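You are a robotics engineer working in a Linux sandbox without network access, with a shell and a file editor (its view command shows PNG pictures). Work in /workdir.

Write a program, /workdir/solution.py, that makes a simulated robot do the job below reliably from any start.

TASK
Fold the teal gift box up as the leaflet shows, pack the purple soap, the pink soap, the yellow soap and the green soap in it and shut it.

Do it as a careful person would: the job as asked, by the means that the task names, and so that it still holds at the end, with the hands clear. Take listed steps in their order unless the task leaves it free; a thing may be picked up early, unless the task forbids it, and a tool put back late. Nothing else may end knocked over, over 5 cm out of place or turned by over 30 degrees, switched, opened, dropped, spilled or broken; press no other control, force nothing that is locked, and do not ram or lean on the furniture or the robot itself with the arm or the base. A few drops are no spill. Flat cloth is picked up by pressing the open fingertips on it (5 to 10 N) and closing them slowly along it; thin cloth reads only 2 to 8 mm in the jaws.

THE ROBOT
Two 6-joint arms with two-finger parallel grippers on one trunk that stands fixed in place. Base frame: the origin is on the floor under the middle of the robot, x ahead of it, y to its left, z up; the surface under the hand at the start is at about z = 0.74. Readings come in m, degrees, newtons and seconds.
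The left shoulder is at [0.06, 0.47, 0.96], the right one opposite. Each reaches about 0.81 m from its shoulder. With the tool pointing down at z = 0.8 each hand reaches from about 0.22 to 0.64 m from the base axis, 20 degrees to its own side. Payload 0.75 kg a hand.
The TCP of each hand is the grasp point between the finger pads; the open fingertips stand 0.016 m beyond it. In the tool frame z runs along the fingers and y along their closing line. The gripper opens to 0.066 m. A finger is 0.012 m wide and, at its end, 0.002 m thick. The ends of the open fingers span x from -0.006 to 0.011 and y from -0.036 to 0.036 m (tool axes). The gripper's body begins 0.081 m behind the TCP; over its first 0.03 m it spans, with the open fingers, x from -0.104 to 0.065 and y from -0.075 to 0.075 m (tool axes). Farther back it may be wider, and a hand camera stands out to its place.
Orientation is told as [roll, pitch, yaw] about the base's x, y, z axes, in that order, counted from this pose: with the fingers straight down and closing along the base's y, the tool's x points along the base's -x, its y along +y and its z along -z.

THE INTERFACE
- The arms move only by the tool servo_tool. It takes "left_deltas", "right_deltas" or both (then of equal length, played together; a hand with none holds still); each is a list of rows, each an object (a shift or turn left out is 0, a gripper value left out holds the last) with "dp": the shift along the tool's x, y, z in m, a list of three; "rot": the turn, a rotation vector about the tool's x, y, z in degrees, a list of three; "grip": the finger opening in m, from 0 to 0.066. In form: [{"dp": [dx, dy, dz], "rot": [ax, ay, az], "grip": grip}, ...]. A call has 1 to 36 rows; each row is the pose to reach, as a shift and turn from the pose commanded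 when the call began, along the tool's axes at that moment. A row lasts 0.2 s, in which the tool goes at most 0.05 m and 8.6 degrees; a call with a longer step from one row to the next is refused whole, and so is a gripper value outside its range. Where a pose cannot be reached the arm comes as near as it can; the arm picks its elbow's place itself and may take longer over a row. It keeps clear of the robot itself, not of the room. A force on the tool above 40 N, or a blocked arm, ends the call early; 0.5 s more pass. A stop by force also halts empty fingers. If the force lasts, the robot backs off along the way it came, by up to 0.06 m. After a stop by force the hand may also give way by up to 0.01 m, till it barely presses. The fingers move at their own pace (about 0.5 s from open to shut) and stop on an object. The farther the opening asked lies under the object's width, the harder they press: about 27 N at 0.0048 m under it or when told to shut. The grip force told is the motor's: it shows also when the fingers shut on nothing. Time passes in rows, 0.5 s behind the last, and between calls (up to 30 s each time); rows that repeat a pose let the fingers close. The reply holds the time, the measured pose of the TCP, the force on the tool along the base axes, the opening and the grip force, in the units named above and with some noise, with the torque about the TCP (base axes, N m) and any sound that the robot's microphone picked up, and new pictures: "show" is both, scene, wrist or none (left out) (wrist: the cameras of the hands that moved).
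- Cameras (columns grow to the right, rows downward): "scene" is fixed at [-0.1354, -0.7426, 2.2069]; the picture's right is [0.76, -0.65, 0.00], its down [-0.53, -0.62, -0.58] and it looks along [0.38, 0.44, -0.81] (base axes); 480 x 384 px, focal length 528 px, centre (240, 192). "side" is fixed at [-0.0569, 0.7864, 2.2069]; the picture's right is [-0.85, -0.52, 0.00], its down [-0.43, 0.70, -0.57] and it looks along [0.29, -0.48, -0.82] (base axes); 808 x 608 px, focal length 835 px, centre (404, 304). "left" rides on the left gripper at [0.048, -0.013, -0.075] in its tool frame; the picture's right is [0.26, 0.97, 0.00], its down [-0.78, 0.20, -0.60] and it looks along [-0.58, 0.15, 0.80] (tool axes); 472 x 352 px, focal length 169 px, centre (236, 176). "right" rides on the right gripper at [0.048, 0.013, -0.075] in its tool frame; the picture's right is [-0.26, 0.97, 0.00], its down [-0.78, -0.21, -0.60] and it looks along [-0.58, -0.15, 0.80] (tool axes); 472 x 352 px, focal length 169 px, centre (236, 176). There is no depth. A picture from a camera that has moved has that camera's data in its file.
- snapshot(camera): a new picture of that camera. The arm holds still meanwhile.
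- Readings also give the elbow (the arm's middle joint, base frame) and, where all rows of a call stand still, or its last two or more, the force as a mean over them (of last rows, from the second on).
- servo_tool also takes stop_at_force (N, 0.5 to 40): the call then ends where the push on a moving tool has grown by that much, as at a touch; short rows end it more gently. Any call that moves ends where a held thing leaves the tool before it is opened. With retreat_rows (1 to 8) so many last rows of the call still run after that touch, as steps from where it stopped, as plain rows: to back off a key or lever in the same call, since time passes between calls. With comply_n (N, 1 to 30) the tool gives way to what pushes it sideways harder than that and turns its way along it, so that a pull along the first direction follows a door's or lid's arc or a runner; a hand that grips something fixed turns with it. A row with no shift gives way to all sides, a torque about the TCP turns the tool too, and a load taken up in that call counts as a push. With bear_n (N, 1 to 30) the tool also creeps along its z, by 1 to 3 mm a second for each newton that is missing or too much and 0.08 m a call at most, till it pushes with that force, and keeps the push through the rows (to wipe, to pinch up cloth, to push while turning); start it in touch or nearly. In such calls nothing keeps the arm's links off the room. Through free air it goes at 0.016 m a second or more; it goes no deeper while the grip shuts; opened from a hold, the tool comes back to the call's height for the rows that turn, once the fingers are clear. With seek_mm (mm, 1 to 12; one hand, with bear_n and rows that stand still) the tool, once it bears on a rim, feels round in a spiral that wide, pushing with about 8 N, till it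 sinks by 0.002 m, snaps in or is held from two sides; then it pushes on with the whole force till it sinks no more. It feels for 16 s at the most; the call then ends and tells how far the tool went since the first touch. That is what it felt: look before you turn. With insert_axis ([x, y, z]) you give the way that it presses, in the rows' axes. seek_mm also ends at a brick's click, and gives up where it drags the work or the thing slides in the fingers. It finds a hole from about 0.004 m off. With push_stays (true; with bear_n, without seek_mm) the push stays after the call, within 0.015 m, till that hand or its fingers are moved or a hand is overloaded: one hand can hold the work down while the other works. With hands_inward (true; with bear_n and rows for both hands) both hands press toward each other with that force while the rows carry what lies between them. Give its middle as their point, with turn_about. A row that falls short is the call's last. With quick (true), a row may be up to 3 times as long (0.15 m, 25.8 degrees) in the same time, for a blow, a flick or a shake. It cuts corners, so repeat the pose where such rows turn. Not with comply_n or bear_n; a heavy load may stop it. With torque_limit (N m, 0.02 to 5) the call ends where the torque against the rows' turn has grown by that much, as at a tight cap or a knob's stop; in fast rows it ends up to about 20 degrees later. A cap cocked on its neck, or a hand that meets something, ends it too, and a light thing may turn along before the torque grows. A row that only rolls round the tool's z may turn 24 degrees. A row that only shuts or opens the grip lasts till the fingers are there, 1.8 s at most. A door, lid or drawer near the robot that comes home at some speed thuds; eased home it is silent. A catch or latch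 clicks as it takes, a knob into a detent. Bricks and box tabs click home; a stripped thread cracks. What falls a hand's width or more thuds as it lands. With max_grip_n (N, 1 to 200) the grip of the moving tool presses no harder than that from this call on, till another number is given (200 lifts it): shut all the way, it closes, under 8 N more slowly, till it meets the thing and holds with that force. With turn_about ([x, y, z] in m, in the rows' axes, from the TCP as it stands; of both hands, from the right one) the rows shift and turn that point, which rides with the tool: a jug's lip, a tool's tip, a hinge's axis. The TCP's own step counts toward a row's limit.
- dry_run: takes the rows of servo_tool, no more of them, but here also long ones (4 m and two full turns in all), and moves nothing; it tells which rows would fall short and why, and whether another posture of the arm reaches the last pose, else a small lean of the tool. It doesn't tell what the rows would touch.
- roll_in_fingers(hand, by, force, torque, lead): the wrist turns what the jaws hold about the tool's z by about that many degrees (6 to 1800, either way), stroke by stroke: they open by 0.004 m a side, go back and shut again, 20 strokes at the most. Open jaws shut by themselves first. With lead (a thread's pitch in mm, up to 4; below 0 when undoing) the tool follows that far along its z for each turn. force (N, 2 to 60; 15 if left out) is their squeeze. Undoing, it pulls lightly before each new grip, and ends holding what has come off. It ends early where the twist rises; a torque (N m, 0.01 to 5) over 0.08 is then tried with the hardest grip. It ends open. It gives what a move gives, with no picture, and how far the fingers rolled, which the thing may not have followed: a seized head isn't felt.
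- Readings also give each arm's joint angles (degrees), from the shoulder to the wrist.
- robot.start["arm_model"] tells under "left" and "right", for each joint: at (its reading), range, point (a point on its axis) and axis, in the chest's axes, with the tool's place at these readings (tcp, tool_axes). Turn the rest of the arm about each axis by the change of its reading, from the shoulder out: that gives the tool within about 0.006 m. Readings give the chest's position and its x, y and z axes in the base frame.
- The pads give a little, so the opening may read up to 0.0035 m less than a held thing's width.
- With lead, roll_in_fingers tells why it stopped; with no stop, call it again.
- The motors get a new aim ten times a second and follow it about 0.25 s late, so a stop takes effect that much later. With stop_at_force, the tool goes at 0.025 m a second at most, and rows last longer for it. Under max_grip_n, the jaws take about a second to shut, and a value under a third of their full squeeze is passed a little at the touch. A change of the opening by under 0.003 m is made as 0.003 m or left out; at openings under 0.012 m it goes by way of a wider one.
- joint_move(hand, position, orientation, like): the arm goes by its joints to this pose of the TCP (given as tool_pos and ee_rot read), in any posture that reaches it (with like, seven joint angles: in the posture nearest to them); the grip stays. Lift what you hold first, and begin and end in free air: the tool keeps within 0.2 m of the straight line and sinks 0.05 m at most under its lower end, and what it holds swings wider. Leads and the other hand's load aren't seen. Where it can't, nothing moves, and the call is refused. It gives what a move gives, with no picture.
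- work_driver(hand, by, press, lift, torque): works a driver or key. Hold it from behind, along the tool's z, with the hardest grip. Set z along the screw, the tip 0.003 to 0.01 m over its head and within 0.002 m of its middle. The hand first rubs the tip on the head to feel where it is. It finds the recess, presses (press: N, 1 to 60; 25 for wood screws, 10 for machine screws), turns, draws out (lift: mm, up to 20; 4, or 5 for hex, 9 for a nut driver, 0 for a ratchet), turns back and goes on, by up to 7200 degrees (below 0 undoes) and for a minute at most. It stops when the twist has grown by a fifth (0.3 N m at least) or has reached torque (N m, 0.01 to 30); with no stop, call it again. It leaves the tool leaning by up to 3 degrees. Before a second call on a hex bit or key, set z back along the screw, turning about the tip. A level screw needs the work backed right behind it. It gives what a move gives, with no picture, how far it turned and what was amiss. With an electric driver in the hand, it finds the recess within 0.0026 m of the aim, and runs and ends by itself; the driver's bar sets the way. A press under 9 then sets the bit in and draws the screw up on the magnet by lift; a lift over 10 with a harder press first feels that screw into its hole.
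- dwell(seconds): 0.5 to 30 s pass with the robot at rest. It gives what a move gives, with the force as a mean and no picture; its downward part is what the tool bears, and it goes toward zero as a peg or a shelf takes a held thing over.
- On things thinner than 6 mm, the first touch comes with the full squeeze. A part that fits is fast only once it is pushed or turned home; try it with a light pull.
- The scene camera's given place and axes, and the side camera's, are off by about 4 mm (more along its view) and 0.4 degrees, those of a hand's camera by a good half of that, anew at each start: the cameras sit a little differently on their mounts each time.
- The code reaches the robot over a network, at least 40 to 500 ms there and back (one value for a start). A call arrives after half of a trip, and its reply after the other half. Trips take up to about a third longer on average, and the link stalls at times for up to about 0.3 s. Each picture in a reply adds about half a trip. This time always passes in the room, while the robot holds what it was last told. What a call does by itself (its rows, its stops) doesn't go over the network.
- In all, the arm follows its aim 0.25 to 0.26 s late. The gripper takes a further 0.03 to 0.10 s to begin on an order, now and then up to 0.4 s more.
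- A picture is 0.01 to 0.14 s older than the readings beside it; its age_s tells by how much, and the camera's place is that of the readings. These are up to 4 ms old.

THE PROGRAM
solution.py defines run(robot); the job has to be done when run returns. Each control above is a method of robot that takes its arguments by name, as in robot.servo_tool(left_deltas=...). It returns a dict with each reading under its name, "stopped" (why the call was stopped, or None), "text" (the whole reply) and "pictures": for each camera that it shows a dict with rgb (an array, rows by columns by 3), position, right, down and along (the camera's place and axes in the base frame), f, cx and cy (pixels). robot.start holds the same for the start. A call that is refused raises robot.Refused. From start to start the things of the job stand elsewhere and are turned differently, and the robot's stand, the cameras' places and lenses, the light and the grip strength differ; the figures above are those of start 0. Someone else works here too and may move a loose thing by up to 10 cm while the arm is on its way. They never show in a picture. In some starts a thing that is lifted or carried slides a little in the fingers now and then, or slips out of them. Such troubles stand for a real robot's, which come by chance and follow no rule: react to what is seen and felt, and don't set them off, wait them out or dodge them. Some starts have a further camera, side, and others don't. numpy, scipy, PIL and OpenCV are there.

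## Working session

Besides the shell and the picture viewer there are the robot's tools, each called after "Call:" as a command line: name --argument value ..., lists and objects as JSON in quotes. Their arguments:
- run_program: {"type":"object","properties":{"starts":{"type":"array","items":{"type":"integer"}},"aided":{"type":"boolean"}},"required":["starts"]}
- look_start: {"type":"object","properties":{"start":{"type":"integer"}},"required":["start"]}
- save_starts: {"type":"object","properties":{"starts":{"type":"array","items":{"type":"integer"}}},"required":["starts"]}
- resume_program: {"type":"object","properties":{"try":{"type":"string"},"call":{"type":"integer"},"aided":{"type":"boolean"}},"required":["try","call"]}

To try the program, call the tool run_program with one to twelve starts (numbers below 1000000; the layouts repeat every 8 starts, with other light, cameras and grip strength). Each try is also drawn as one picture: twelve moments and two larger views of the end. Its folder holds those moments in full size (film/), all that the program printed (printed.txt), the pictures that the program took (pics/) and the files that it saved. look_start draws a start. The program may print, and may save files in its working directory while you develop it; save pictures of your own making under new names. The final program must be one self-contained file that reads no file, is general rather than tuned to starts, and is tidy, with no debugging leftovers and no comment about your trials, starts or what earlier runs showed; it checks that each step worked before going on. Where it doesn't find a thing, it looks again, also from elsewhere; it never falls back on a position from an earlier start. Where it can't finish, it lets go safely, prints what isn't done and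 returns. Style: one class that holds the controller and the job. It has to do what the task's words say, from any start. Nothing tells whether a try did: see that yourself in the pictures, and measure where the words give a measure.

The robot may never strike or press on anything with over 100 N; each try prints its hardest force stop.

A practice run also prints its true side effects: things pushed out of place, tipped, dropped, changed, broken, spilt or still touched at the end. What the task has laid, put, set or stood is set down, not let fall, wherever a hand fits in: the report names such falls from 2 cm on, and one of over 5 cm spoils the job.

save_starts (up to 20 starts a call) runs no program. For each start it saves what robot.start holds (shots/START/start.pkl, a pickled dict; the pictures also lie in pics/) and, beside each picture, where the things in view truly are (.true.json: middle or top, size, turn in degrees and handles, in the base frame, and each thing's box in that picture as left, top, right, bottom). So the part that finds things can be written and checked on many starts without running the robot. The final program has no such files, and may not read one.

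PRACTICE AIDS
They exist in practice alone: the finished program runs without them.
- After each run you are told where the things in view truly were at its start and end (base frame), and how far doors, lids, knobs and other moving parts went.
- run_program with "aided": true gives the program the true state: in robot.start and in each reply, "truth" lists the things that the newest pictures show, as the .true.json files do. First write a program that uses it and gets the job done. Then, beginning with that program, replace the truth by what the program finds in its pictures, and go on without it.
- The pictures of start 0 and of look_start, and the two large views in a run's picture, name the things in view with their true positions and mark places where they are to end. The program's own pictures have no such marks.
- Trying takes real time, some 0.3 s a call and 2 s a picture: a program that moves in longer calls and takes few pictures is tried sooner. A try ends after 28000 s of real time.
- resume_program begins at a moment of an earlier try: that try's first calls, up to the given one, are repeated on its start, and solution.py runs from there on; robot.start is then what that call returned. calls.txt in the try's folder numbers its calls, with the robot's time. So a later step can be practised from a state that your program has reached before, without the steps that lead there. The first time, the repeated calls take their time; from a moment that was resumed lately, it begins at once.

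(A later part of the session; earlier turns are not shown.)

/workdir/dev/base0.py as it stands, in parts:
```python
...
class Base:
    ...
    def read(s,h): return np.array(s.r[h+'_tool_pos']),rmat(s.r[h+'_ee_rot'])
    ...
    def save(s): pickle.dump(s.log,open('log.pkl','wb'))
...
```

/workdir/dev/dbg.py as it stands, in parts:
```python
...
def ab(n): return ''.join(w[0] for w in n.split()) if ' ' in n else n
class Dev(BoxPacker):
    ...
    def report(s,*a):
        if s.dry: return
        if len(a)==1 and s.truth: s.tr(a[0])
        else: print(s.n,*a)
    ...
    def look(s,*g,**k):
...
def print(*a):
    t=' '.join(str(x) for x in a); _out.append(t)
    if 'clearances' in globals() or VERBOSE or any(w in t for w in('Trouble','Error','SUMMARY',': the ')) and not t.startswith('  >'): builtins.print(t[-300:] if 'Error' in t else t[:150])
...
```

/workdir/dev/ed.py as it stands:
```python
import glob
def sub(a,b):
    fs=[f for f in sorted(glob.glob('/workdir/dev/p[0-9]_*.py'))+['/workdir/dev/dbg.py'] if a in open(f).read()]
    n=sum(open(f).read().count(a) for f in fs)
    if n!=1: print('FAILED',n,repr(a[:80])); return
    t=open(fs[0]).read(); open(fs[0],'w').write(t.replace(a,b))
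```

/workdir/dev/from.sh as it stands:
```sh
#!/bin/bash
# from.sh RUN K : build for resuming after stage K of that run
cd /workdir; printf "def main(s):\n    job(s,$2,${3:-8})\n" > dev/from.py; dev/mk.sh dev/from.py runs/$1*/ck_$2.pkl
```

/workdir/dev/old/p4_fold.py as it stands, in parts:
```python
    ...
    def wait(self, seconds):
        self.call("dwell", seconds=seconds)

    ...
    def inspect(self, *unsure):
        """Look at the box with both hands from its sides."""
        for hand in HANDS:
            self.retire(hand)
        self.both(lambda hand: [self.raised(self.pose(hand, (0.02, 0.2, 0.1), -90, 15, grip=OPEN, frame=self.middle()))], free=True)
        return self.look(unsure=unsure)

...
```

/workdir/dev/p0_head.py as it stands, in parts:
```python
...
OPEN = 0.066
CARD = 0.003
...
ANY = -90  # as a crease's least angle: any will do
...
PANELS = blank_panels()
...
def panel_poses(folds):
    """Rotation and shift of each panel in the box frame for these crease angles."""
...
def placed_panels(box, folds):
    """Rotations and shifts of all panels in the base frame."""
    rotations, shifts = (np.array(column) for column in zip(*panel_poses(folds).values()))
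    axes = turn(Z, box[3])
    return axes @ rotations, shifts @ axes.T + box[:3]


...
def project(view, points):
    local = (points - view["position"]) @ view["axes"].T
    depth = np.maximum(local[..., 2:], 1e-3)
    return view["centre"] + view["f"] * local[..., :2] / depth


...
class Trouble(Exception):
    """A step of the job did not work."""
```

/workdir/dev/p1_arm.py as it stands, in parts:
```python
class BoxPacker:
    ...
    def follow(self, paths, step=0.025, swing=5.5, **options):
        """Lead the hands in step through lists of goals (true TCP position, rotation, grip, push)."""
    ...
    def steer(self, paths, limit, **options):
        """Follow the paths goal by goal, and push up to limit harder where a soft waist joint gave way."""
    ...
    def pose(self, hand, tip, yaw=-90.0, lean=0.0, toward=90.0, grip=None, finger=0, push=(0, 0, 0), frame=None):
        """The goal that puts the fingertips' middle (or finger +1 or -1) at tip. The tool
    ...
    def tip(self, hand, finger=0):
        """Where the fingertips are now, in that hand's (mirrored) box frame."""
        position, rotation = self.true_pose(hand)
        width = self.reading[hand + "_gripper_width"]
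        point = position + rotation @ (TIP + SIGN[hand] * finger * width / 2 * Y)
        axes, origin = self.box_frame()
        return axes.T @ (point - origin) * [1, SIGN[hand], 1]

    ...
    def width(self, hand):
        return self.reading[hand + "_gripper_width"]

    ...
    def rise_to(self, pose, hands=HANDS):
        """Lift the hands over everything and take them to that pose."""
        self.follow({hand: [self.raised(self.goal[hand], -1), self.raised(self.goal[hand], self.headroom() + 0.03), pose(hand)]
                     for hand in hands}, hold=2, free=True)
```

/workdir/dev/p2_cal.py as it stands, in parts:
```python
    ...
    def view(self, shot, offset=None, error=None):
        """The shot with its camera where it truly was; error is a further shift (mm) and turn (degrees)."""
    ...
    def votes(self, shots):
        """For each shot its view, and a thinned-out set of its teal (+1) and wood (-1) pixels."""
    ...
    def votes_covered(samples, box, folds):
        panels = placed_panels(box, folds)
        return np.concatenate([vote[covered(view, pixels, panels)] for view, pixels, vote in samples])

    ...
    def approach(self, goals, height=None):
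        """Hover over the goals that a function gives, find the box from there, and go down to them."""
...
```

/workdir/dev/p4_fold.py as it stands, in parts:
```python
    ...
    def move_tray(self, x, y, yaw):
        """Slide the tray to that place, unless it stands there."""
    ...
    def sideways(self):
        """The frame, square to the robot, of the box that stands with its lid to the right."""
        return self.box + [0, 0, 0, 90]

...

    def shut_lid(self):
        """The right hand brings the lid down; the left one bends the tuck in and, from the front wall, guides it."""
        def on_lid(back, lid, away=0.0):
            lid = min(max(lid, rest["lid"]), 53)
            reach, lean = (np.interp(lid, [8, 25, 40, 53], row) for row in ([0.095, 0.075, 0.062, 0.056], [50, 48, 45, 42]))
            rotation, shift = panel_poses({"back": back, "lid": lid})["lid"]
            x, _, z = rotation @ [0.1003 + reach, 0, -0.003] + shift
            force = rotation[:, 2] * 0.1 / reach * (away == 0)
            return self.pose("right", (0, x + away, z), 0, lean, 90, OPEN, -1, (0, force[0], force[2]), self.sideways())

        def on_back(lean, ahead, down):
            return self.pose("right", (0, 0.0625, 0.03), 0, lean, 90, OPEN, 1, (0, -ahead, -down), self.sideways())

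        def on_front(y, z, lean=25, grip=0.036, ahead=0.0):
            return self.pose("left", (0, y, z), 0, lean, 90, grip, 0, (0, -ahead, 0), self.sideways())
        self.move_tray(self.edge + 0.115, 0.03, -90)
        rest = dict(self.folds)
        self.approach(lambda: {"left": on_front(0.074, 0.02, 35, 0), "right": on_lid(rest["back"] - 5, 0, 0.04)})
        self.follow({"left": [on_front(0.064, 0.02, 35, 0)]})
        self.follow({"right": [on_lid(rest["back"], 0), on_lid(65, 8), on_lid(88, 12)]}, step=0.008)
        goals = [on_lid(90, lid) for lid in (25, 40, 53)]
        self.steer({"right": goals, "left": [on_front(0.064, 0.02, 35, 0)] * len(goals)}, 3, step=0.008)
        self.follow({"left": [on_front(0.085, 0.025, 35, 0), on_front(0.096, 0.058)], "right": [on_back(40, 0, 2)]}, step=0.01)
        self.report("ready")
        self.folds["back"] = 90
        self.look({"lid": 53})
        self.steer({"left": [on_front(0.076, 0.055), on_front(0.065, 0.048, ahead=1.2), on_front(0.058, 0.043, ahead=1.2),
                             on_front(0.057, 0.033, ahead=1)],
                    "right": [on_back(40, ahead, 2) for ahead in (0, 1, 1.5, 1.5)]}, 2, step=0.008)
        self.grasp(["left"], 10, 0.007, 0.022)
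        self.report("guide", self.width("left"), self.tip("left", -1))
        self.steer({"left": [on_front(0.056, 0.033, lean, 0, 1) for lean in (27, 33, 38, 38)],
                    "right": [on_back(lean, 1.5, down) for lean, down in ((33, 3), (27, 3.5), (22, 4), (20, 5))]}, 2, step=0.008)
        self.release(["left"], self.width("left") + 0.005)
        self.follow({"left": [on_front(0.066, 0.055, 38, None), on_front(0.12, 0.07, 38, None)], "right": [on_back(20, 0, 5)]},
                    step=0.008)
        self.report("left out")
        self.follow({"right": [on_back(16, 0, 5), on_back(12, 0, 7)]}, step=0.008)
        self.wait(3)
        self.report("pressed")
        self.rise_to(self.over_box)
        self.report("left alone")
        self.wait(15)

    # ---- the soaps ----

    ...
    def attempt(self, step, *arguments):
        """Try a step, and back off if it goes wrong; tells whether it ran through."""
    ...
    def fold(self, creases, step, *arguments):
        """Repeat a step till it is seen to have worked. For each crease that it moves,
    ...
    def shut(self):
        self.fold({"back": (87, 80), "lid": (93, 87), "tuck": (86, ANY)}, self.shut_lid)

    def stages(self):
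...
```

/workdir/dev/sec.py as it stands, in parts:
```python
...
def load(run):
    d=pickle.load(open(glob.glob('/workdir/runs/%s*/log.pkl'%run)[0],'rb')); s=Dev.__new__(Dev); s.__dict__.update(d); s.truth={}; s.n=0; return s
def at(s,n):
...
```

```bash
cd /workdir; sed -n 20,60p dev/sec.py; python3 dev/sec.py 080_start13 448,452,454,455,456,457,459,461 0 0.01 2600; for n in 9 10 11 12 14 15 16; do echo "--- $n"; sed -n '/app:shut_lid/,$p' runs/080_start$n/out.txt | grep -E "steer|ready|guide|left out|shu:" | sed -E 's/\| \(\[.*\) \|/|/; s/ Ft.*//; s/^[0-9]+ //; s/steer \| //; s/err L//; s/(l|r)be=[0-9]+ //g' | tr -s ' ' | tail -12 | tr '\n' ';'; echo; done
```

```text
    c0=float(sys.argv[4]) if len(sys.argv)>4 else 0; K=int(sys.argv[5]) if len(sys.argv)>5 else 2400
    W=Image.new('RGB',(500*min(3,len(ns)),420*((len(ns)+2)//3)),'white'); D=ImageDraw.Draw(W)
    for i,n in enumerate(ns):
        at(s,n); A,o=s.box_frame(); ox,oy=500*(i%3)+250,420*(i//3)+400
        def px(P): return [(ox+(p[ax]-c0)*K,oy-p[2]*K) for p in P]
        for h,col in zip(HANDS,('red','blue')):
            F,B,_=hand_pts(s,h,s.read_joints(h)+s.offset[h],s.reading[h+'_gripper_width'])
            for x,y in px((np.vstack([F,B])-o)@A):
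                if abs(x-ox)<248 and oy-400<y: D.point((x,y),col)
        for k,(R,t) in panel_poses(s.folds).items():
            P=np.c_[np.array(PANELS[k][3]),np.full(len(PANELS[k][3]),CARD/2)]@R.T+t; q=[(min(max(x,ox-249),ox+249),max(y,oy-400)) for x,y in px(P)]; D.line(q+q[:1],'teal',1)
        D.text((ox-240,oy-395),str(n),'black')
    W.save('/tmp/v.png')
--- 9
ready | | [ 0 0 -1] R [ 2 -1 1];shu:attempt a0.95 n170 mv [ 3 14 1] err [ 4.8 -0.8 0.3] lid=-2~2(48.9);lid=46 tuck=66 | [ 1 4 -2] R [ 3 -4 2];lid=44 tuck=91 | [ 2 6 -3] R [ 4 -3 3];tuck=114 | [ 0 3 -3] R [ 4 -2 3];lid=46 tuck=123 | [-1 2 0] R [ 2 -1 2];guide 0.0143 [-0.0528 -0.002 0.0314];lid=62 tuck=103 | [-1 3 -5] R [ 2 -3 1];lid=66 | [ 1 5 -4] R [ 4 -3 3];inner=96 lid=71 tuck=106 | [ 3 6 -4] R [ 4 -2 5];lid=75 tuck=109 | [ 2 6 -4] R [ 4 -2 4];left out | back=88 lid=83 tuck=93 | [ 0 -1 1] R [3 1 0];
--- 10
ready | lid=51 | [ 0 0 -2] R [0 0 1];shu:attempt a0.92 n168 mv [ 3 11 0] err [ 4.7 -0.1 0.3] lid=29~10(51.0);tuck=74 | [ 1 4 -1] R [ 1 -3 0];tuck=100 | [ 2 5 -3] R [ 1 -3 1];lid=49 tuck=125 | [-1 1 -2] R [0 0 1];lid=54 tuck=128 | [0 0 2] R [ 0 0 -1];guide 0.0139 [-0.0501 -0.0001 0.0354];lid=65 tuck=104 | [ 0 0 -1] R [ 0 -2 1];lid=73 tuck=106 | [1 0 0] R [ 1 -2 0]; | [4 4 0] R [ 3 -1 5];lid=80 tuck=110 | [3 3 0] R [2 0 1];left out | back=88 lid=87 tuck=91 | [1 0 0] R [ 1 -1 -2];
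--- 11
ready | lid=53 | [ 2 -1 1] R [1 1 2];shu:attempt a0.97 n165 mv [4 8 2] err [ 3.6 -0.4 0.4] lid=47~2(53.4);lid=55 tuck=67 | [5 5 0] R [1 0 2];tuck=91 | [5 6 0] R [1 0 3];tuck=109 | [4 4 1] R [1 1 3];lid=57 tuck=124 | [ 0 -2 3] R [0 2 1];guide 0.0123 [-0.0485 -0.0009 0.037 ];lid=63 tuck=100 | [2 0 2] R [2 1 4];lid=69 | [3 1 2] R [2 1 5];lid=72 tuck=102 | [4 2 3] R [3 1 7];| [4 2 3] R [3 1 9];left out | back=86 lid=86 tuck=91 | [2 0 0] R [1 2 0];
--- 12
ready | lid=52 | [1 1 0] R [1 0 1];shu:attempt a0.97 n200 mv [ 0 11 1] err [2.7 2.1 0.3] lid=45~2(51.9);tuck=72 | [2 4 0] R [ 3 -3 1];tuck=97 | [ 2 5 -1] R [ 4 -3 2];lid=50 tuck=124 | [-1 0 0] R [2 0 2];back=88 lid=56 tuck=127 | [-1 -2 3] R [0 1 2];guide 0.0133 [-0.0489 -0.0014 0.0356];back=91 lid=66 tuck=103 | [-1 -1 -1] R [-2 1 2];lid=73 tuck=104 | [0 0 0] R [-1 1 1]; | [2 3 1] R [3 1 6];lid=82 | [2 2 1] R [2 0 1];left out | back=86 lid=88 tuck=90 | [-2 -1 -1] R [ 2 -1 -2];
--- 14
ready | lid=51 | [ 0 -1 0] R [2 1 2];shu:attempt a0.88 n156 mv [ 2 12 1] err [4.6 0.8 0.1] lid=-1~10(50.8);tuck=73 | [ 1 3 -2] R [ 3 -2 2];tuck=99 | [ 2 4 -3] R [ 3 -1 3];lid=49 tuck=119 | [ 0 1 -1] R [3 0 3];lid=52 tuck=128 | [-1 -2 1] R [-1 3 3];guide 0.0137 [-0.0485 -0.0018 0.0347];lid=64 tuck=103 | [-1 -1 -1] R [-1 2 3];lid=71 tuck=105 | [ 1 0 -1] R [0 2 3];lid=74 tuck=106 | [2 1 0] R [2 2 6];lid=80 | [2 1 0] R [1 1 2];left out | back=86 lid=87 tuck=90 | [-1 -2 1] R [ 1 0 -1];
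--- 15
ready | lid=51 | [0 0 0] R [ 1 -1 2];shu:attempt a0.94 n181 mv [2 8 1] err [ 2.7 -0.3 0.5] lid=44~2(50.8);tuck=67 | [2 5 0] R [ 2 -3 2];tuck=94 | [ 2 7 -3] R [ 3 -2 3];tuck=116 | [ 1 3 -2] R [ 3 -1 3];lid=54 tuck=126 | [-2 -1 1] R [1 0 1];guide 0.0143 [-0.0488 -0.0032 0.0342];lid=64 tuck=104 | [-2 0 -2] R [ 2 -1 2];lid=69 | [ 0 2 -1] R [4 0 3];lid=74 tuck=106 | [2 2 0] R [4 0 5];lid=80 tuck=109 | [1 2 0] R [4 0 2];left out | back=88 lid=84 tuck=94 | [-1 -1 0] R [ 3 -1 0];
--- 16
ready | lid=49 | [0 0 0] R [ 1 -2 0];shu:attempt a0.96 n169 mv [ 2 12 0] err [ 2.5 -0.5 0.1] lid=42~2(48.8);tuck=73 | [ 2 4 -3] R [ 5 -3 1];lid=46 tuck=97 | [ 3 6 -3] R [ 6 -2 2];lid=44 tuck=121 | [ 1 2 -1] R [ 4 -1 3];lid=50 tuck=128 | [0 1 0] R [2 1 1];guide 0.0142 [-0.051 -0.0019 0.0332];lid=65 tuck=104 | [-1 1 -3] R [1 0 0];lid=70 | [ 1 3 -3] R [2 2 4];lid=75 tuck=108 | [ 1 4 -3] R [2 2 4]; | [ 1 4 -3] R [2 1 6];left out | back=87 lid=86 tuck=91 | [-1 -1 1] R [ 2 0 -2];
```

View /tmp/v.png

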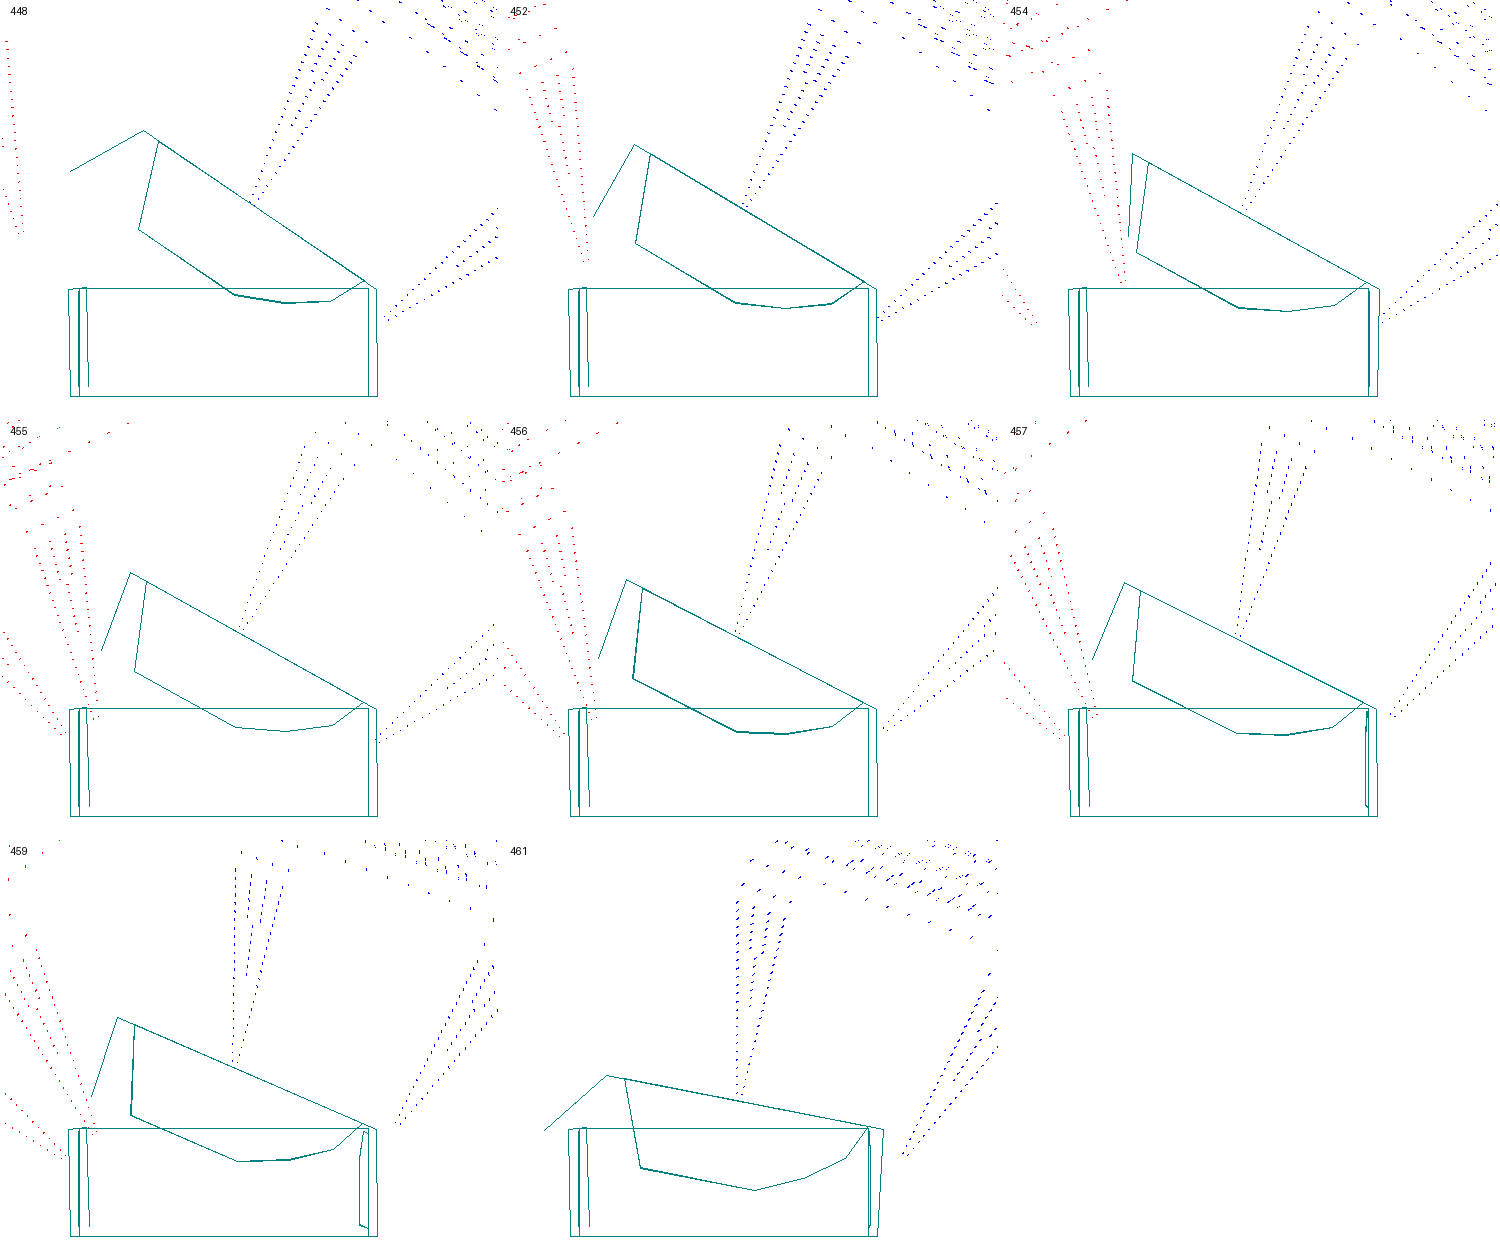

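```bash
cd /workdir; cat > dev/lidlog.py <<'E'
import sys
sys.argv+=['']
exec(open('/workdir/dev/sec.py').read().split("if __name__")[0])
s=load(sys.argv[1]); a,b=map(int,sys.argv[2].split('-'))
for n in range(a,b+1):
    at(s,n); f=s.folds; T=panel_poses(f); R,t=T['tuck']; e=R@[.2407,0,0]+t
    def tp(h,k):
        p=s.tip(h,k); return '%4.0f %3.0f'%(p[0]*1000,p[2]*1000)
    print(n,' '.join('%s=%.0f'%(ab(k),f[k]) for k in('back','lid','tuck','left wing','right wing','left back ear','right back ear')),'edge %.0f %.0f'%(e[0]*1000,e[2]*1000),'| Lin',tp('left',-1),'w%.0f'%(s.width('left')*1000),np.round(s.reading['left_contact_force']).astype(int),'| Rup',tp('right',-1),'low',tp('right',1),np.round(s.reading['right_contact_force']).astype(int))
E
python3 dev/lidlog.py 080_start13 452-463; echo; n=$(grep guide runs/080_start14/out.txt | cut -d' ' -f1); python3 dev/lidlog.py 080_start14 $((n-3))-$((n+8)); echo;  n=$(grep guide runs/080_start11/out.txt | cut -d' ' -f1); python3 dev/lidlog.py 080_start11 $((n-1))-$((n+7)); sed -n 1,40p dev/geo.py
```

```text
452 back=91 lid=58 tuck=91 lw=99 rw=101 lbe=90 rbe=90 edge -51 71 | Lin  -54  53 w36 [-7 12  1] | Rup    9  74 low   59  32 [-10 -11   8]
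453 back=91 lid=58 tuck=110 lw=99 rw=101 lbe=90 rbe=90 edge -42 67 | Lin  -44  50 w36 [-4 10  2] | Rup    9  74 low   59  32 [ -8 -10   8]
454 back=89 lid=62 tuck=116 lw=99 rw=101 lbe=90 rbe=90 edge -38 63 | Lin  -40  45 w36 [-4  9  6] | Rup    9  73 low   59  31 [-7 -8  5]
455 back=91 lid=60 tuck=99 lw=99 rw=101 lbe=90 rbe=90 edge -49 66 | Lin  -50  39 w12 [-3  9  6] | Rup    7  73 low   58  31 [-5 -9  6]
456 back=91 lid=62 tuck=98 lw=99 rw=101 lbe=90 rbe=90 edge -50 63 | Lin  -51  39 w12 [ 6 -4  2] | Rup    6  72 low   61  36 [-10 -17  12]
457 back=91 lid=62 tuck=94 lw=99 rw=101 lbe=91 rbe=92 edge -52 62 | Lin  -51  39 w12 [6 0 2] | Rup    6  71 low   64  41 [-12 -20  16]
458 back=91 lid=66 tuck=95 lw=99 rw=101 lbe=92 rbe=92 edge -52 56 | Lin  -50  41 w13 [ 0  8 10] | Rup    5  68 low   66  43 [ -6 -18  18]
459 back=91 lid=66 tuck=95 lw=99 rw=101 lbe=94 rbe=94 edge -52 56 | Lin  -51  41 w13 [-3 12  9] | Rup    5  68 low   66  45 [-10 -23  18]
460 back=91 lid=69 tuck=104 lw=99 rw=101 lbe=93 rbe=94 edge -48 48 | Lin  -48  36 w18 [0 4 4] | Rup    4  65 low   65  42 [ -4 -11  14]
461 back=87 lid=82 tuck=53 lw=99 rw=101 lbe=89 rbe=89 edge -70 43 | Lin -101  75 w18 [ 9 -5 -9] | Rup    7  56 low   69  33 [2 2 6]
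462 back=91 lid=84 tuck=39 lw=99 rw=101 lbe=90 rbe=90 edge -77 36 | Lin -101  75 w18 [ 8 -5 -7] | Rup    5  50 low   69  36 [ -8 -11  11]
463 back=91 lid=84 tuck=36 lw=99 rw=101 lbe=90 rbe=90 edge -77 36 | Lin -102  75 w18 [ 6 -5 -7] | Rup    5  50 low   69  36 [-6 -9 12]

422 back=91 lid=50 tuck=99 lw=98 rw=98 lbe=90 rbe=90 edge -42 85 | Lin  -45  51 w35 [-7 12  2] | Rup   21  74 low   72  32 [ -6 -13   9]
423 back=91 lid=49 tuck=119 lw=98 rw=98 lbe=90 rbe=90 edge -31 82 | Lin  -33  48 w35 [-6 11  4] | Rup   22  75 low   72  33 [ 0 -7  8]
424 back=90 lid=52 tuck=128 lw=98 rw=98 lbe=90 rbe=90 edge -28 76 | Lin  -30  41 w35 [-5  9  8] | Rup   18  74 low   68  32 [-2 -8  6]
425 back=91 lid=59 tuck=100 lw=98 rw=98 lbe=90 rbe=90 edge -47 68 | Lin  -48  34 w14 [0 5 2] | Rup    9  74 low   59  31 [ 0 -6  6]
426 back=91 lid=64 tuck=103 lw=98 rw=98 lbe=90 rbe=90 edge -48 58 | Lin  -49  34 w14 [ 6 -2  3] | Rup    6  69 low   61  33 [ -9 -14   9]
427 back=91 lid=71 tuck=105 lw=98 rw=98 lbe=90 rbe=90 edge -48 44 | Lin  -48  36 w15 [ 6 -2  0] | Rup    3  62 low   62  32 [ -9 -12   7]
428 back=91 lid=74 tuck=106 lw=98 rw=98 lbe=90 rbe=90 edge -47 40 | Lin  -48  37 w16 [1 1 6] | Rup    3  60 low   64  35 [ -9 -15  11]
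429 back=90 lid=80 tuck=107 lw=98 rw=98 lbe=90 rbe=90 edge -45 29 | Lin  -48  37 w16 [1 3 7] | Rup    2  54 low   64  31 [-6 -7  7]
430 back=90 lid=81 tuck=108 lw=98 rw=98 lbe=90 rbe=90 edge -44 28 | Lin  -47  37 w21 [0 0 2] | Rup    2  53 low   64  31 [ -9 -12   7]
431 back=86 lid=87 tuck=90 lw=98 rw=98 lbe=89 rbe=89 edge -51 23 | Lin -106  76 w21 [ 8 -6 -7] | Rup    5  50 low   67  28 [-8 -9  6]
432 back=88 lid=95 tuck=85 lw=98 rw=98 lbe=91 rbe=90 edge -50 5 | Lin -106  77 w21 [ 8 -6 -7] | Rup    3  41 low   68  28 [ -8 -11   5]
433 back=88 lid=96 tuck=84 lw=98 rw=98 lbe=91 rbe=89 edge -50 4 | Lin -106  77 w21 [ 6 -3 -6] | Rup    3  41 low   68  28 [-6 -8  7]

462 back=90 lid=57 tuck=124 lw=100 rw=100 lbe=90 rbe=90 edge -33 69 | Lin  -33  44 w35 [-6 13  6] | Rup   16  74 low   66  31 [ -8 -10   7]
463 back=91 lid=60 tuck=100 lw=100 rw=100 lbe=90 rbe=90 edge -48 66 | Lin  -48  37 w12 [-7 11  4] | Rup   10  73 low   61  31 [-4 -7  4]
464 back=91 lid=63 tuck=100 lw=100 rw=100 lbe=90 rbe=90 edge -49 60 | Lin  -49  37 w12 [ 7 -3  1] | Rup    8  70 low   63  34 [ -9 -13   8]
465 back=91 lid=69 tuck=101 lw=100 rw=100 lbe=90 rbe=90 edge -50 49 | Lin  -48  39 w13 [ 6 -4 -2] | Rup    6  65 low   64  35 [-10 -16   9]
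466 back=91 lid=72 tuck=102 lw=100 rw=100 lbe=90 rbe=90 edge -49 43 | Lin  -49  40 w14 [-1  5  9] | Rup    5  62 low   65  36 [-10 -18  12]
467 back=91 lid=72 tuck=103 lw=100 rw=100 lbe=93 rbe=93 edge -49 43 | Lin  -49  40 w14 [4 3 7] | Rup    4  62 low   65  39 [-11 -20  16]
468 back=91 lid=74 tuck=108 lw=100 rw=100 lbe=93 rbe=93 edge -46 40 | Lin  -46  38 w18 [ 3 -2  2] | Rup    4  60 low   65  37 [ -7 -13  13]
469 back=86 lid=86 tuck=91 lw=100 rw=100 lbe=89 rbe=89 edge -51 25 | Lin -104  76 w18 [ 9 -7 -8] | Rup    7  52 low   69  30 [-4 -4  4]
470 back=88 lid=94 tuck=85 lw=100 rw=99 lbe=90 rbe=90 edge -50 7 | Lin -104  76 w18 [ 9 -6 -7] | Rup    6  43 low   70  30 [ -8 -12   7]
# dev only: collision model of the hands
from scipy.spatial import cKDTree
def _box(x,y,z,d=.008):
    g=[np.linspace(a,b,max(2,int(abs(b-a)/d)+1)) for a,b in (x,y,z)]
    P=np.stack(np.meshgrid(*g,indexing='ij'),-1); m=np.ones(P.shape[:3],bool); m[1:-1,1:-1,1:-1]=False
    return P[m]
def finger_pts(w):
    out=[]
    for z in np.r_[np.arange(.016,-.054,-.003),-.06,-.07,-.08]:
        t=min(.016-z,.07); x0,x1=-.004-t*.29,.007+t*.2; y0,y1=t*.11,.002+t*.36
        for sg in(1,-1): out.append(_box((x0,x1),(sg*(w/2+y0),sg*(w/2+y1)),(z,z),.005))
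    return np.vstack(out)
BODY=np.vstack([_box((-.025,.025),(-.075,.075),(-.111,-.081)),_box((-.104,-.06),(-.025,.025),(-.135,-.081)),_box((-.07,0),(-.02,.02),(-.16,-.115)),
   _box((.035,.065),(-.03,.03),(-.10,-.072)),_box((0,.05),(-.02,.02),(-.11,-.085)),_box((-.03,.03),(-.035,.035),(-.22,-.111))])
_FC={}
def hand_pts(s,h,joints,w):
    at,tool,pts,_=s.links(h,joints); k=round(w,3)
    if k not in _FC: _FC[k]=finger_pts(k)
    return at+_FC[k]@tool.T, at+BODY@tool.T, pts
def clearances(s,state):
    H={h:hand_pts(s,h,*state[h]) for h in HANDS}; out={}
    out['hands']=cKDTree(np.vstack(H['left'][:2])).query(np.vstack(H['right'][:2]))[0].min()
    for h in HANDS:
        A=np.vstack(hand_pts(s,h,state[h][0],.066)[:2]); out[h+' stand']=np.hypot(np.maximum(A[:,0]-.16,0),np.maximum(A[:,2]-.83,0)).min()-.019
        out[h+' table']=H[h][1][:,2].min()-s.box[2]
        out[h+' j6']=abs(state[h][0][4])/1000
    return out
def _panel_pts():
    out={}
    for n,(_,_,_,o) in PANELS.items():
        o=np.array(o); g=np.stack(np.meshgrid(np.arange(o[:,0].min(),o[:,0].max()+.001,.0055),np.arange(o[:,1].min(),o[:,1].max()+.001,.0055)),-1).reshape(-1,2)
        g=np.array([p for p in g if cv2.pointPolygonTest((o*1000).astype(np.float32),tuple(p*1000),True)>-1]+list(o)); out[n]=np.c_[g,np.full(len(g),CARD/2)]
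    return out
PP=_panel_pts()
_cl=clearances
def clearances(s,state,free=()):
    out=_cl(s,state); T=panel_poses(s.folds); A,o=s.box_frame()
    names=np.concatenate([[n]*len(p) for n,p in PP.items()]); P=np.vstack([p@T[n][0].T+T[n][1] for n,p in PP.items()])@A.T+o
    tree=cKDTree(P)
    for h in HANDS:
```

```bash
cd /workdir/dev; python3 - <<'E'
from ed import sub
import re
t=open('p4_fold.py').read()
a=t.index('    def shut_lid(self):'); b=t.index('    # ---- the soaps ----')
new='''    def shut_lid(self):
        """The right hand brings the lid down. The left one straddles the front wall, and its inner
        finger keeps the tuck steep till the tuck's edge is down behind the wall."""
        def on_lid(back, lid, away=0.0):
            lid = 53 if bent else lid
            reach, lean = (np.interp(lid, [8, 25, 40, 53], row) for row in ([0.095, 0.075, 0.062, 0.052], [50, 48, 45, 47]))
            rotation, shift = panel_poses({"back": back, "lid": lid})["lid"]
            x, _, z = rotation @ [0.1003 + reach, 0, -0.003] + shift
            force = rotation[:, 2] * 0.1 / reach * (away == 0)
            return self.pose("right", (0, x + away, z), 0, lean, 90, OPEN, -1, (0, force[0], force[2]), self.sideways())

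        def on_back(lean, ahead, down):
            return self.pose("right", (0, 0.0625, 0.03), 0, lean, 90, OPEN, 1, (0, -ahead, -down), self.sideways())

        def on_front(y, z, lean=25, grip=0.033, ahead=0.0):
            return self.pose("left", (0, y, z), 0, lean, 90, grip, 1, (0, -ahead, 0), self.sideways())

        def guide(*steps):
            self.steer({"left": [on_front(0.0635, 0.021, lean, grip, 1.2) for lean, grip, _, _ in steps],
                        "right": [on_back(lean, 1.2, down) for _, _, lean, down in steps]}, 2, step=0.008, max_grip_n=10)
        self.move_tray(self.edge + 0.115, 0.03, -90)
        bent = self.folds["lid"] > 22
        back = self.folds["back"] + self.folds["lid"] - 53 * bent
        self.approach(lambda: {"left": on_front(0.074, 0.02, 35, 0), "right": on_lid(back - 5, 0, 0.04)})
        self.follow({"left": [on_front(0.064, 0.02, 35, 0)]})
        self.follow({"right": [on_lid(back, 0), on_lid(65, 8), on_lid(88, 12)]}, step=0.008)
        self.steer({"right": [on_lid(90, lid) for lid in (25, 40, 53)], "left": [on_front(0.064, 0.02, 35, 0)] * 3}, 3, step=0.008)
        self.follow({"left": [on_front(0.085, 0.025, 35, 0), on_front(0.111, 0.051)], "right": [on_back(40, 0, 2)]}, step=0.01)
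        self.report("ready")
        self.folds.update(back=90, lid=53)
        self.look()
        self.steer({"left": [on_front(0.091, 0.048), on_front(0.079, 0.042, ahead=1.2), on_front(0.069, 0.036, ahead=1.2)],
                    "right": [on_back(40, ahead, 2) for ahead in (0, 1, 1.2)]}, 2, step=0.008)
        guide((26, 0.031, 38, 2), (29, 0.028, 32, 3), (33, 0.024, 26, 3.5), (37, 0.021, 21, 4), (38, 0.021, 19, 5))
        for _ in range(3):
            if self.tip("right", -1)[2] < 0.057:
                break
            guide((38, 0.028, 19, 5), (38, 0.021, 19, 7))
        else:
            raise Trouble("the lid does not come down")
        self.report("guide", self.width("left"), self.tip("left", -1), self.tip("right", -1))
        self.follow({"left": [on_front(0.0745, 0.048, 38, 0.021), on_front(0.128, 0.063, 38, 0.021)], "right": [on_back(19, 0, 5)]},
                    step=0.008)
        self.report("left out")
        self.follow({"right": [on_back(16, 0, 5), on_back(12, 0, 7)]}, step=0.008)
        self.wait(3)
        self.report("pressed")
        self.rise_to(self.over_box)
        self.report("left alone")
        self.wait(15)

'''
open('p4_fold.py','w').write(t[:a]+new+t[b:])
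sub('''        self.fold({"back": (87, 80), "lid": (93, 87), "tuck": (86, ANY)}, self.shut_lid)
''','''        shut, sprung = {"back": 87, "lid": 94, "tuck": 85}, {"back": 52, "lid": 52, "tuck": 66}
        for _ in range(5):
            before = {name: self.folds[name] for name in shut}
            self.attempt(self.shut_lid)
            self.inspect(shut, sprung, before)
            if self.folds["back"] + self.folds["lid"] > 170:
                return
        raise Trouble("the lid does not stay shut")
''')
E
cd ..; dev/from.sh 080_start13 8; cat dev/relook.py
```

```text
resume at call 428
# relook.py run [lo hi]: redo the logged looks offline and print the errors
import sys,time; a=sys.argv; sys.argv=['x']; __name__='lg'; exec(open('/workdir/dev/sec.py').read())
s=load(a[1]); lo,hi=(int(a[2]),int(a[3])) if len(a)>3 else (0,9999); S=s.shots; E=[]
logs={l['n']:l for l in s.log}
for A,B in zip(S,S[1:]):
    if A['camera']=='left' and B['camera']=='right' and B['n']==A['n']+1 and lo<=B['n']<=hi and B['n']+1 in logs:
        at(s,B['n']); true=s.box.copy(); tf=dict(s.folds); nx=logs[B['n']+1]
        s.box=A['box'].copy(); s.folds=dict(A['folds']); s.offset=dict(A['offset'])
        g={n:v for n,v in nx['folds'].items() if v!=s.folds[n]}
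        q=iter((A,B)); s.shot=lambda h:next(q); s.rebase=lambda h:None
        t=time.time()
        try: BoxPacker.look(s,g)
        except Trouble as e: print(B['n'],e); continue
        def er(b): e=(b-true)*[1000,1000,1000,1]; e[3]=(e[3]+180)%360-180; return e[[0,1,3]].round(1)
        if np.abs(er(nx['box'])).max()<30: E.append([er(A['box']),er(nx['box']),er(s.box)])
        print(B['n'],'before',er(A['box']),'old',er(nx['box']),'new',er(s.box),'n',s.report_fit[1][0],'sd',(s.report_fit[1][1][[0,1,3]]*[1000,1000,1]).round(1),'%.1fs'%(time.time()-t),' '.join('%s%+.0f'%(ab(n),v-tf[n]) for n,v in s.report_fit[1][2].items() if abs(v-tf[n])>5))
print(np.sqrt((np.array(E)**2).mean(0)))
```

Call:
resume_program --try "080_start13" --call 428 --aided true

```text
start 13: the program ran to its end; ended at 1038 s after 42 calls; force stops 0; side effects: none; picture: runs/081_start13/film.png
truly, at the start (base frame, m): teal gift box middle [0.403, 0.03, 0.741], turned -87.0 degrees; purple soap middle [0.4, 0.305, 0.749], turned -98.0 degrees; teal gift box inside top [0.404, 0.03, 0.743], turned -87.0 degrees; pink soap middle [0.583, 0.272, 0.749], turned -66.0 degrees; yellow soap middle [0.308, -0.215, 0.749], turned -73.0 degrees; green soap middle [0.587, -0.198, 0.749], turned -85.0 degrees; teal gift box left front ear middle [0.314, 0.157, 0.741], turned to 0.0 degrees (shut 90.0, open 0.0); teal gift box left side middle [0.395, 0.162, 0.741], turned to 0.0 degrees (shut 90.0, open 0.0); teal gift box front wall middle [0.323, 0.025, 0.741], turned to -0.0 degrees (shut 90.0, open 0.0); teal gift box wall top middle [0.299, 0.024, 0.741], turned to -0.0 degrees (shut 90.0, open 0.0); teal gift box inner wall middle [0.276, 0.023, 0.741], turned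 to -0.0 degrees (shut 90.0, open 0.0); teal gift box left back ear middle [0.474, 0.166, 0.741], turned to 0.0 degrees (shut 90.0, open 0.0); teal gift box right front ear middle [0.329, -0.107, 0.741], turned to 0.0 degrees (shut 90.0, open 0.0); teal gift box back wall middle [0.482, 0.034, 0.741], turned to -0.0 degrees (shut 90.0, open 0.0); teal gift box right side middle [0.41, -0.102, 0.741], turned to 0.0 degrees (shut 90.0, open 0.0); teal gift box left lid wing middle [0.552, 0.16, 0.741], turned to 0.0 degrees (shut 90.0, open 0.0)
truly, at the end (base frame, m): teal gift box middle [0.37, 0.047, 0.741], turned -178.0 degrees; purple soap middle [0.442, 0.04, 0.752], turned -178.0 degrees; teal gift box inside top [0.37, 0.045, 0.743], turned -178.0 degrees; pink soap middle [0.394, 0.04, 0.752], turned -178.0 degrees; yellow soap middle [0.297, 0.039, 0.752], turned -178.0 degrees; green soap middle [0.346, 0.038, 0.752], turned -178.0 degrees; teal gift box wall top middle [0.368, 0.103, 0.783], turned to 82.8 degrees (shut 90.0, open 0.0); teal gift box front wall middle [0.368, 0.106, 0.762], turned to 89.3 degrees (shut 90.0, open 0.0); teal gift box inner wall middle [0.368, 0.099, 0.763], turned to 96.1 degrees (shut 90.0, open 0.0); teal gift box lid flap middle [0.369, 0.095, 0.763], turned to 85.0 degrees (shut 90.0, open 0.0); teal gift box left front ear middle [0.454, 0.106, 0.762], turned to 89.5 degrees (shut 90.0, open 0.0); teal gift box lid middle [0.37, 0.04, 0.781], turned to 94.5 degrees (shut 90.0, open 0.0); teal gift box right front ear middle [0.282, 0.1, 0.762], turned to 89.5 degrees (shut 90.0, open 0.0); teal gift box back wall middle [0.372, -0.013, 0.762], turned to 87.1 degrees (shut 90.0, open 0.0); teal gift box left lid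 wing middle [0.475, 0.045, 0.766], turned to 98.5 degrees (shut 90.0, open 0.0); teal gift box left side middle [0.482, 0.05, 0.762], turned to 89.4 degrees (shut 90.0, open 0.0)
truly, parts that move: teal gift box left front ear turns from 90 (shut) to 0 (open) degrees: 0 at the start, 0 to 143.2 on the way, 89.5 at the end; teal gift box left side turns from 90 (shut) to 0 (open) degrees: 0 at the start, 0 to 128.2 on the way, 89.4 at the end; teal gift box front wall turns from 90 (shut) to 0 (open) degrees: -0 at the start, -5.5 to 92.3 on the way, 89.3 at the end; teal gift box wall top turns from 90 (shut) to 0 (open) degrees: -0 at the start, -3.4 to 94.1 on the way, 82.8 at the end; teal gift box inner wall turns from 90 (shut) to 0 (open) degrees: -0 at the start, -5.4 to 123.2 on the way, 96.1 at the end; teal gift box left back ear turns from 90 (shut) to 0 (open) degrees: 0 at the start, 0 to 142.3 on the way, 89.5 at the end; teal gift box right front ear turns from 90 (shut) to 0 (open) degrees: 0 at the start, 0 to 143.2 on the way, 89.5 at the end; teal gift box back wall turns from 90 (shut) to 0 (open) degrees: -0 at the start, -1.3 to 90.7 on the way, 87.1 at the end
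SUMMARY done 9 calls 470 back=87 front=89 inner=96 lbe=90 lfe=90 ls=89 lw=98 lid=94 rbe=89 rfe=90 rs=89 rw=100 top=83 tuck=85
```

```bash
cd /workdir; python3 dev/lidlog.py 081_start13 444-465; grep -E "shu|ins:" runs/081_start13/out.txt | cut -c1-150
```

```text
444 back=91 lid=8 tuck=63 lw=99 rw=101 lbe=85 rbe=85 edge 13 161 | Lin  -63  21 w0 [-5  5  3] | Rup   47 133 low   90  82 [ -8 -10   4]
445 back=91 lid=14 tuck=63 lw=99 rw=101 lbe=90 rbe=90 edge 1 156 | Lin  -66  20 w0 [-4  6  3] | Rup   30 114 low   74  65 [ -8 -10   4]
446 back=91 lid=32 tuck=63 lw=99 rw=101 lbe=90 rbe=90 edge -32 132 | Lin  -64  21 w0 [-3  6  6] | Rup   22  96 low   69  50 [ -8 -11   5]
447 back=91 lid=47 tuck=63 lw=99 rw=101 lbe=90 rbe=90 edge -51 106 | Lin  -63  20 w0 [1 4 3] | Rup   18  81 low   63  32 [2 0 8]
448 back=91 lid=54 tuck=63 lw=99 rw=101 lbe=90 rbe=90 edge -59 91 | Lin  -77  64 w33 [-1  0 -8] | Rup   14  74 low   64  32 [-8 -8  6]
449 back=91 lid=54 tuck=63 lw=99 rw=101 lbe=90 rbe=90 edge -59 91 | Lin  -77  64 w33 [-1  0 -8] | Rup   14  74 low   64  32 [-8 -8  6]
450 back=91 lid=54 tuck=63 lw=99 rw=101 lbe=90 rbe=90 edge -59 91 | Lin  -77  64 w33 [-1  0 -8] | Rup   14  74 low   64  32 [-8 -8  6]
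451 back=91 lid=58 tuck=66 lw=99 rw=101 lbe=90 rbe=90 edge -61 83 | Lin  -62  63 w33 [-4  6  3] | Rup   12  72 low   63  30 [ -9 -10   7]
452 back=91 lid=57 tuck=90 lw=99 rw=101 lbe=90 rbe=90 edge -51 74 | Lin  -53  54 w32 [-7 11  2] | Rup   13  73 low   63  30 [-5 -9  8]
453 back=91 lid=57 tuck=111 lw=99 rw=101 lbe=90 rbe=90 edge -41 69 | Lin  -41  49 w32 [-5 10  4] | Rup   12  73 low   63  30 [ -4 -10   6]
454 back=88 lid=66 tuck=118 lw=99 rw=101 lbe=89 rbe=89 edge -37 59 | Lin  -37  38 w32 [-7 10  6] | Rup    8  70 low   60  30 [ -9 -10   5]
455 back=91 lid=65 tuck=114 lw=99 rw=101 lbe=90 rbe=90 edge -41 56 | Lin  -41  34 w29 [ 8 -4 -6] | Rup    4  68 low   60  33 [ -8 -12   8]
456 back=91 lid=69 tuck=110 lw=99 rw=101 lbe=90 rbe=90 edge -44 49 | Lin  -43  34 w25 [ 8 -3 -7] | Rup    3  65 low   62  35 [ -7 -12   9]
457 back=91 lid=74 tuck=109 lw=99 rw=101 lbe=90 rbe=90 edge -45 40 | Lin  -44  32 w21 [3 1 1] | Rup    1  60 low   63  36 [ -9 -15  11]
458 back=91 lid=76 tuck=111 lw=99 rw=101 lbe=90 rbe=90 edge -44 35 | Lin  -45  32 w22 [6 0 0] | Rup    0  58 low   62  36 [ -9 -12  10]
459 back=91 lid=76 tuck=112 lw=99 rw=101 lbe=90 rbe=90 edge -43 35 | Lin  -43  32 w27 [  0   2 -11] | Rup    1  58 low   63  36 [-3 -6  8]
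460 back=90 lid=77 tuck=110 lw=99 rw=101 lbe=90 rbe=90 edge -44 35 | Lin  -44  32 w21 [ 4 -2  0] | Rup    1  57 low   63  36 [-5 -8  9]
461 back=91 lid=77 tuck=112 lw=99 rw=101 lbe=90 rbe=90 edge -43 34 | Lin  -44  32 w27 [ -1   4 -10] | Rup    1  57 low   63  36 [ -7 -11  10]
462 back=91 lid=77 tuck=112 lw=99 rw=101 lbe=90 rbe=90 edge -43 34 | Lin  -44  32 w20 [ 7 -2 -2] | Rup    0  57 low   62  35 [-1 -2 11]
463 back=86 lid=86 tuck=91 lw=99 rw=101 lbe=89 rbe=89 edge -51 26 | Lin -105  76 w21 [ 8 -6 -7] | Rup    2  52 low   65  31 [-5 -5  5]
464 back=88 lid=94 tuck=86 lw=98 rw=100 lbe=90 rbe=90 edge -51 8 | Lin -105  76 w21 [ 7 -5 -8] | Rup    1  43 low   65  29 [ -9 -12   5]
465 back=87 lid=94 tuck=85 lw=98 rw=100 lbe=90 rbe=89 edge -50 8 | Lin -105  76 w21 [ 7 -5 -7] | Rup    1  42 low   66  29 [-6 -8  6]
438 ins:move_tray a0.92 n608 mv [8 0 1] err [ 3.7  0.9 -0.2] 
441 app:shut_lid a0.85 n445 mv [-2 -1 -1] err [ 1.4  0.3 -0.6] 
450 shu:attempt a0.96 n153 mv [1 7 0] err [3.2 0.  0.2] 
470 ins:shut a0.97 n837 mv [2 4 0] err [ 3.3 -0.2 -0.4] back=85~1(87.1) lid=91~1(94.5) tuck=96~9(85.0)
```

```bash
cd /workdir/dev; python3 - <<'E'
from ed import sub
sub('''        for _ in range(3):
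            if self.tip("right", -1)[2] < 0.057:
                break
            guide((38, 0.028, 19, 5), (38, 0.021, 19, 7))
        else:
            raise Trouble("the lid does not come down")
''','''        for _ in range(2):
            if self.tip("right", -1)[2] > 0.059:
                guide((38, 0.028, 19, 5), (38, 0.021, 19, 7))
        if self.tip("right", -1)[2] > 0.064:
            raise Trouble("the lid does not come down")
''')
E
cd ..; grep -E "rs=55|ls=68" runs/080_start16/out.txt runs/080_start10/out.txt | cut -c1-120; grep "lw=51" runs/080_start10/out.txt | cut -c1-120
cat > dev/curve.py <<'E'
# curve.py run call crease guess : score against that crease's angle, and an overlay picture
import sys,time; a=sys.argv; sys.argv=['x']; __name__='lg'; exec(open('/workdir/dev/sec.py').read())
s=load(a[1]); n=int(a[2]); name=a[3]; S=[x for x in s.shots if x['n'] in(n-1,n)]
at(s,n); true=s.box.copy(); tf=dict(s.folds); logs={l['n']:l for l in s.log}
s.offset=dict(logs[n+1]['offset']); box=logs[n+1]['box']; folds=dict(logs[n+1]['folds'])
print('box err',(box-true)*[1000,1000,1000,1],{k:(round(v),round(tf[k])) for k,v in folds.items() if abs(v-tf[k])>4})
sm=s.votes(S)
for k in range(2): print([int(s.votes_covered(sm[k:k+1],box,{**folds,name:g}).sum()) for g in range(30,121,10)])
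W=Image.new('RGB',(944*2,704))
for i,x in enumerate(S):
    im=Image.fromarray(x['rgb']).resize((944,704)); D=ImageDraw.Draw(im); v=s.view(x)
    for f,col in((folds,'red'),({**folds,name:tf[name]},'yellow')):
        R,T=placed_panels(box,f)
        for j,k in enumerate(PANELS):
            if col=='red' or k==name:
                q=[tuple(p*2) for p in project(v,np.c_[np.array(PANELS[k][3]),np.full(len(PANELS[k][3]),CARD/2)]@R[j].T+T[j])]; D.line(q+q[:1],col,1)
    W.paste(im,(944*i,0))
W.save(a[4])
E
n=$(grep "rs=55" runs/080_start16/out.txt | cut -d' ' -f1); python3 dev/curve.py 080_start16 $n "right side" /tmp/a.png; n=$(grep "lw=51" runs/080_start10/out.txt | cut -d' ' -f1); python3 dev/curve.py 080_start10 $n "left wing" /tmp/b.png; python3 -c "
from PIL import Image
a,b=Image.open('/tmp/a.png'),Image.open('/tmp/b.png'); W=Image.new('RGB',(1888,1000)); W.paste(a.crop((0,0,1888,500)),(0,0)); W.paste(b.crop((0,0,1888,500)),(0,500)); W.save('/tmp/v.png')"
```

```text
runs/080_start16/out.txt:135 ins:fold a0.98 n440 mv [-2 -4  1] err [-3.5 -1.   0.1] rs=55~0(77.0)
runs/080_start10/out.txt:99 ins:fold a0.99 n435 mv [0 2 0] err [-3.1 -0.3 -0. ] ls=68~6(78.9)
270 ins:fold a0.97 n624 mv [-4  1  1] err [-0.3  0.3  0.1] lw=51~2(93.5)
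box err [-3.5465 -1.019  -0.066   0.0519] {'left side': (75, 80), 'right side': (55, 77)}
[816, 818, 818, 818, 819, 819, 819, 816, 811, 805]
[881, 914, 954, 958, 958, 958, 958, 958, 958, 958]
box err [-0.3351  0.2997 -0.8065  0.0662] {'left wing': (51, 94), 'right front ear': (85, 90)}
[401, 410, 414, 414, 414, 414, 414, 414, 414, 414]
[1125, 1124, 1123, 1124, 1124, 1126, 1128, 1128, 1128, 1125]
```

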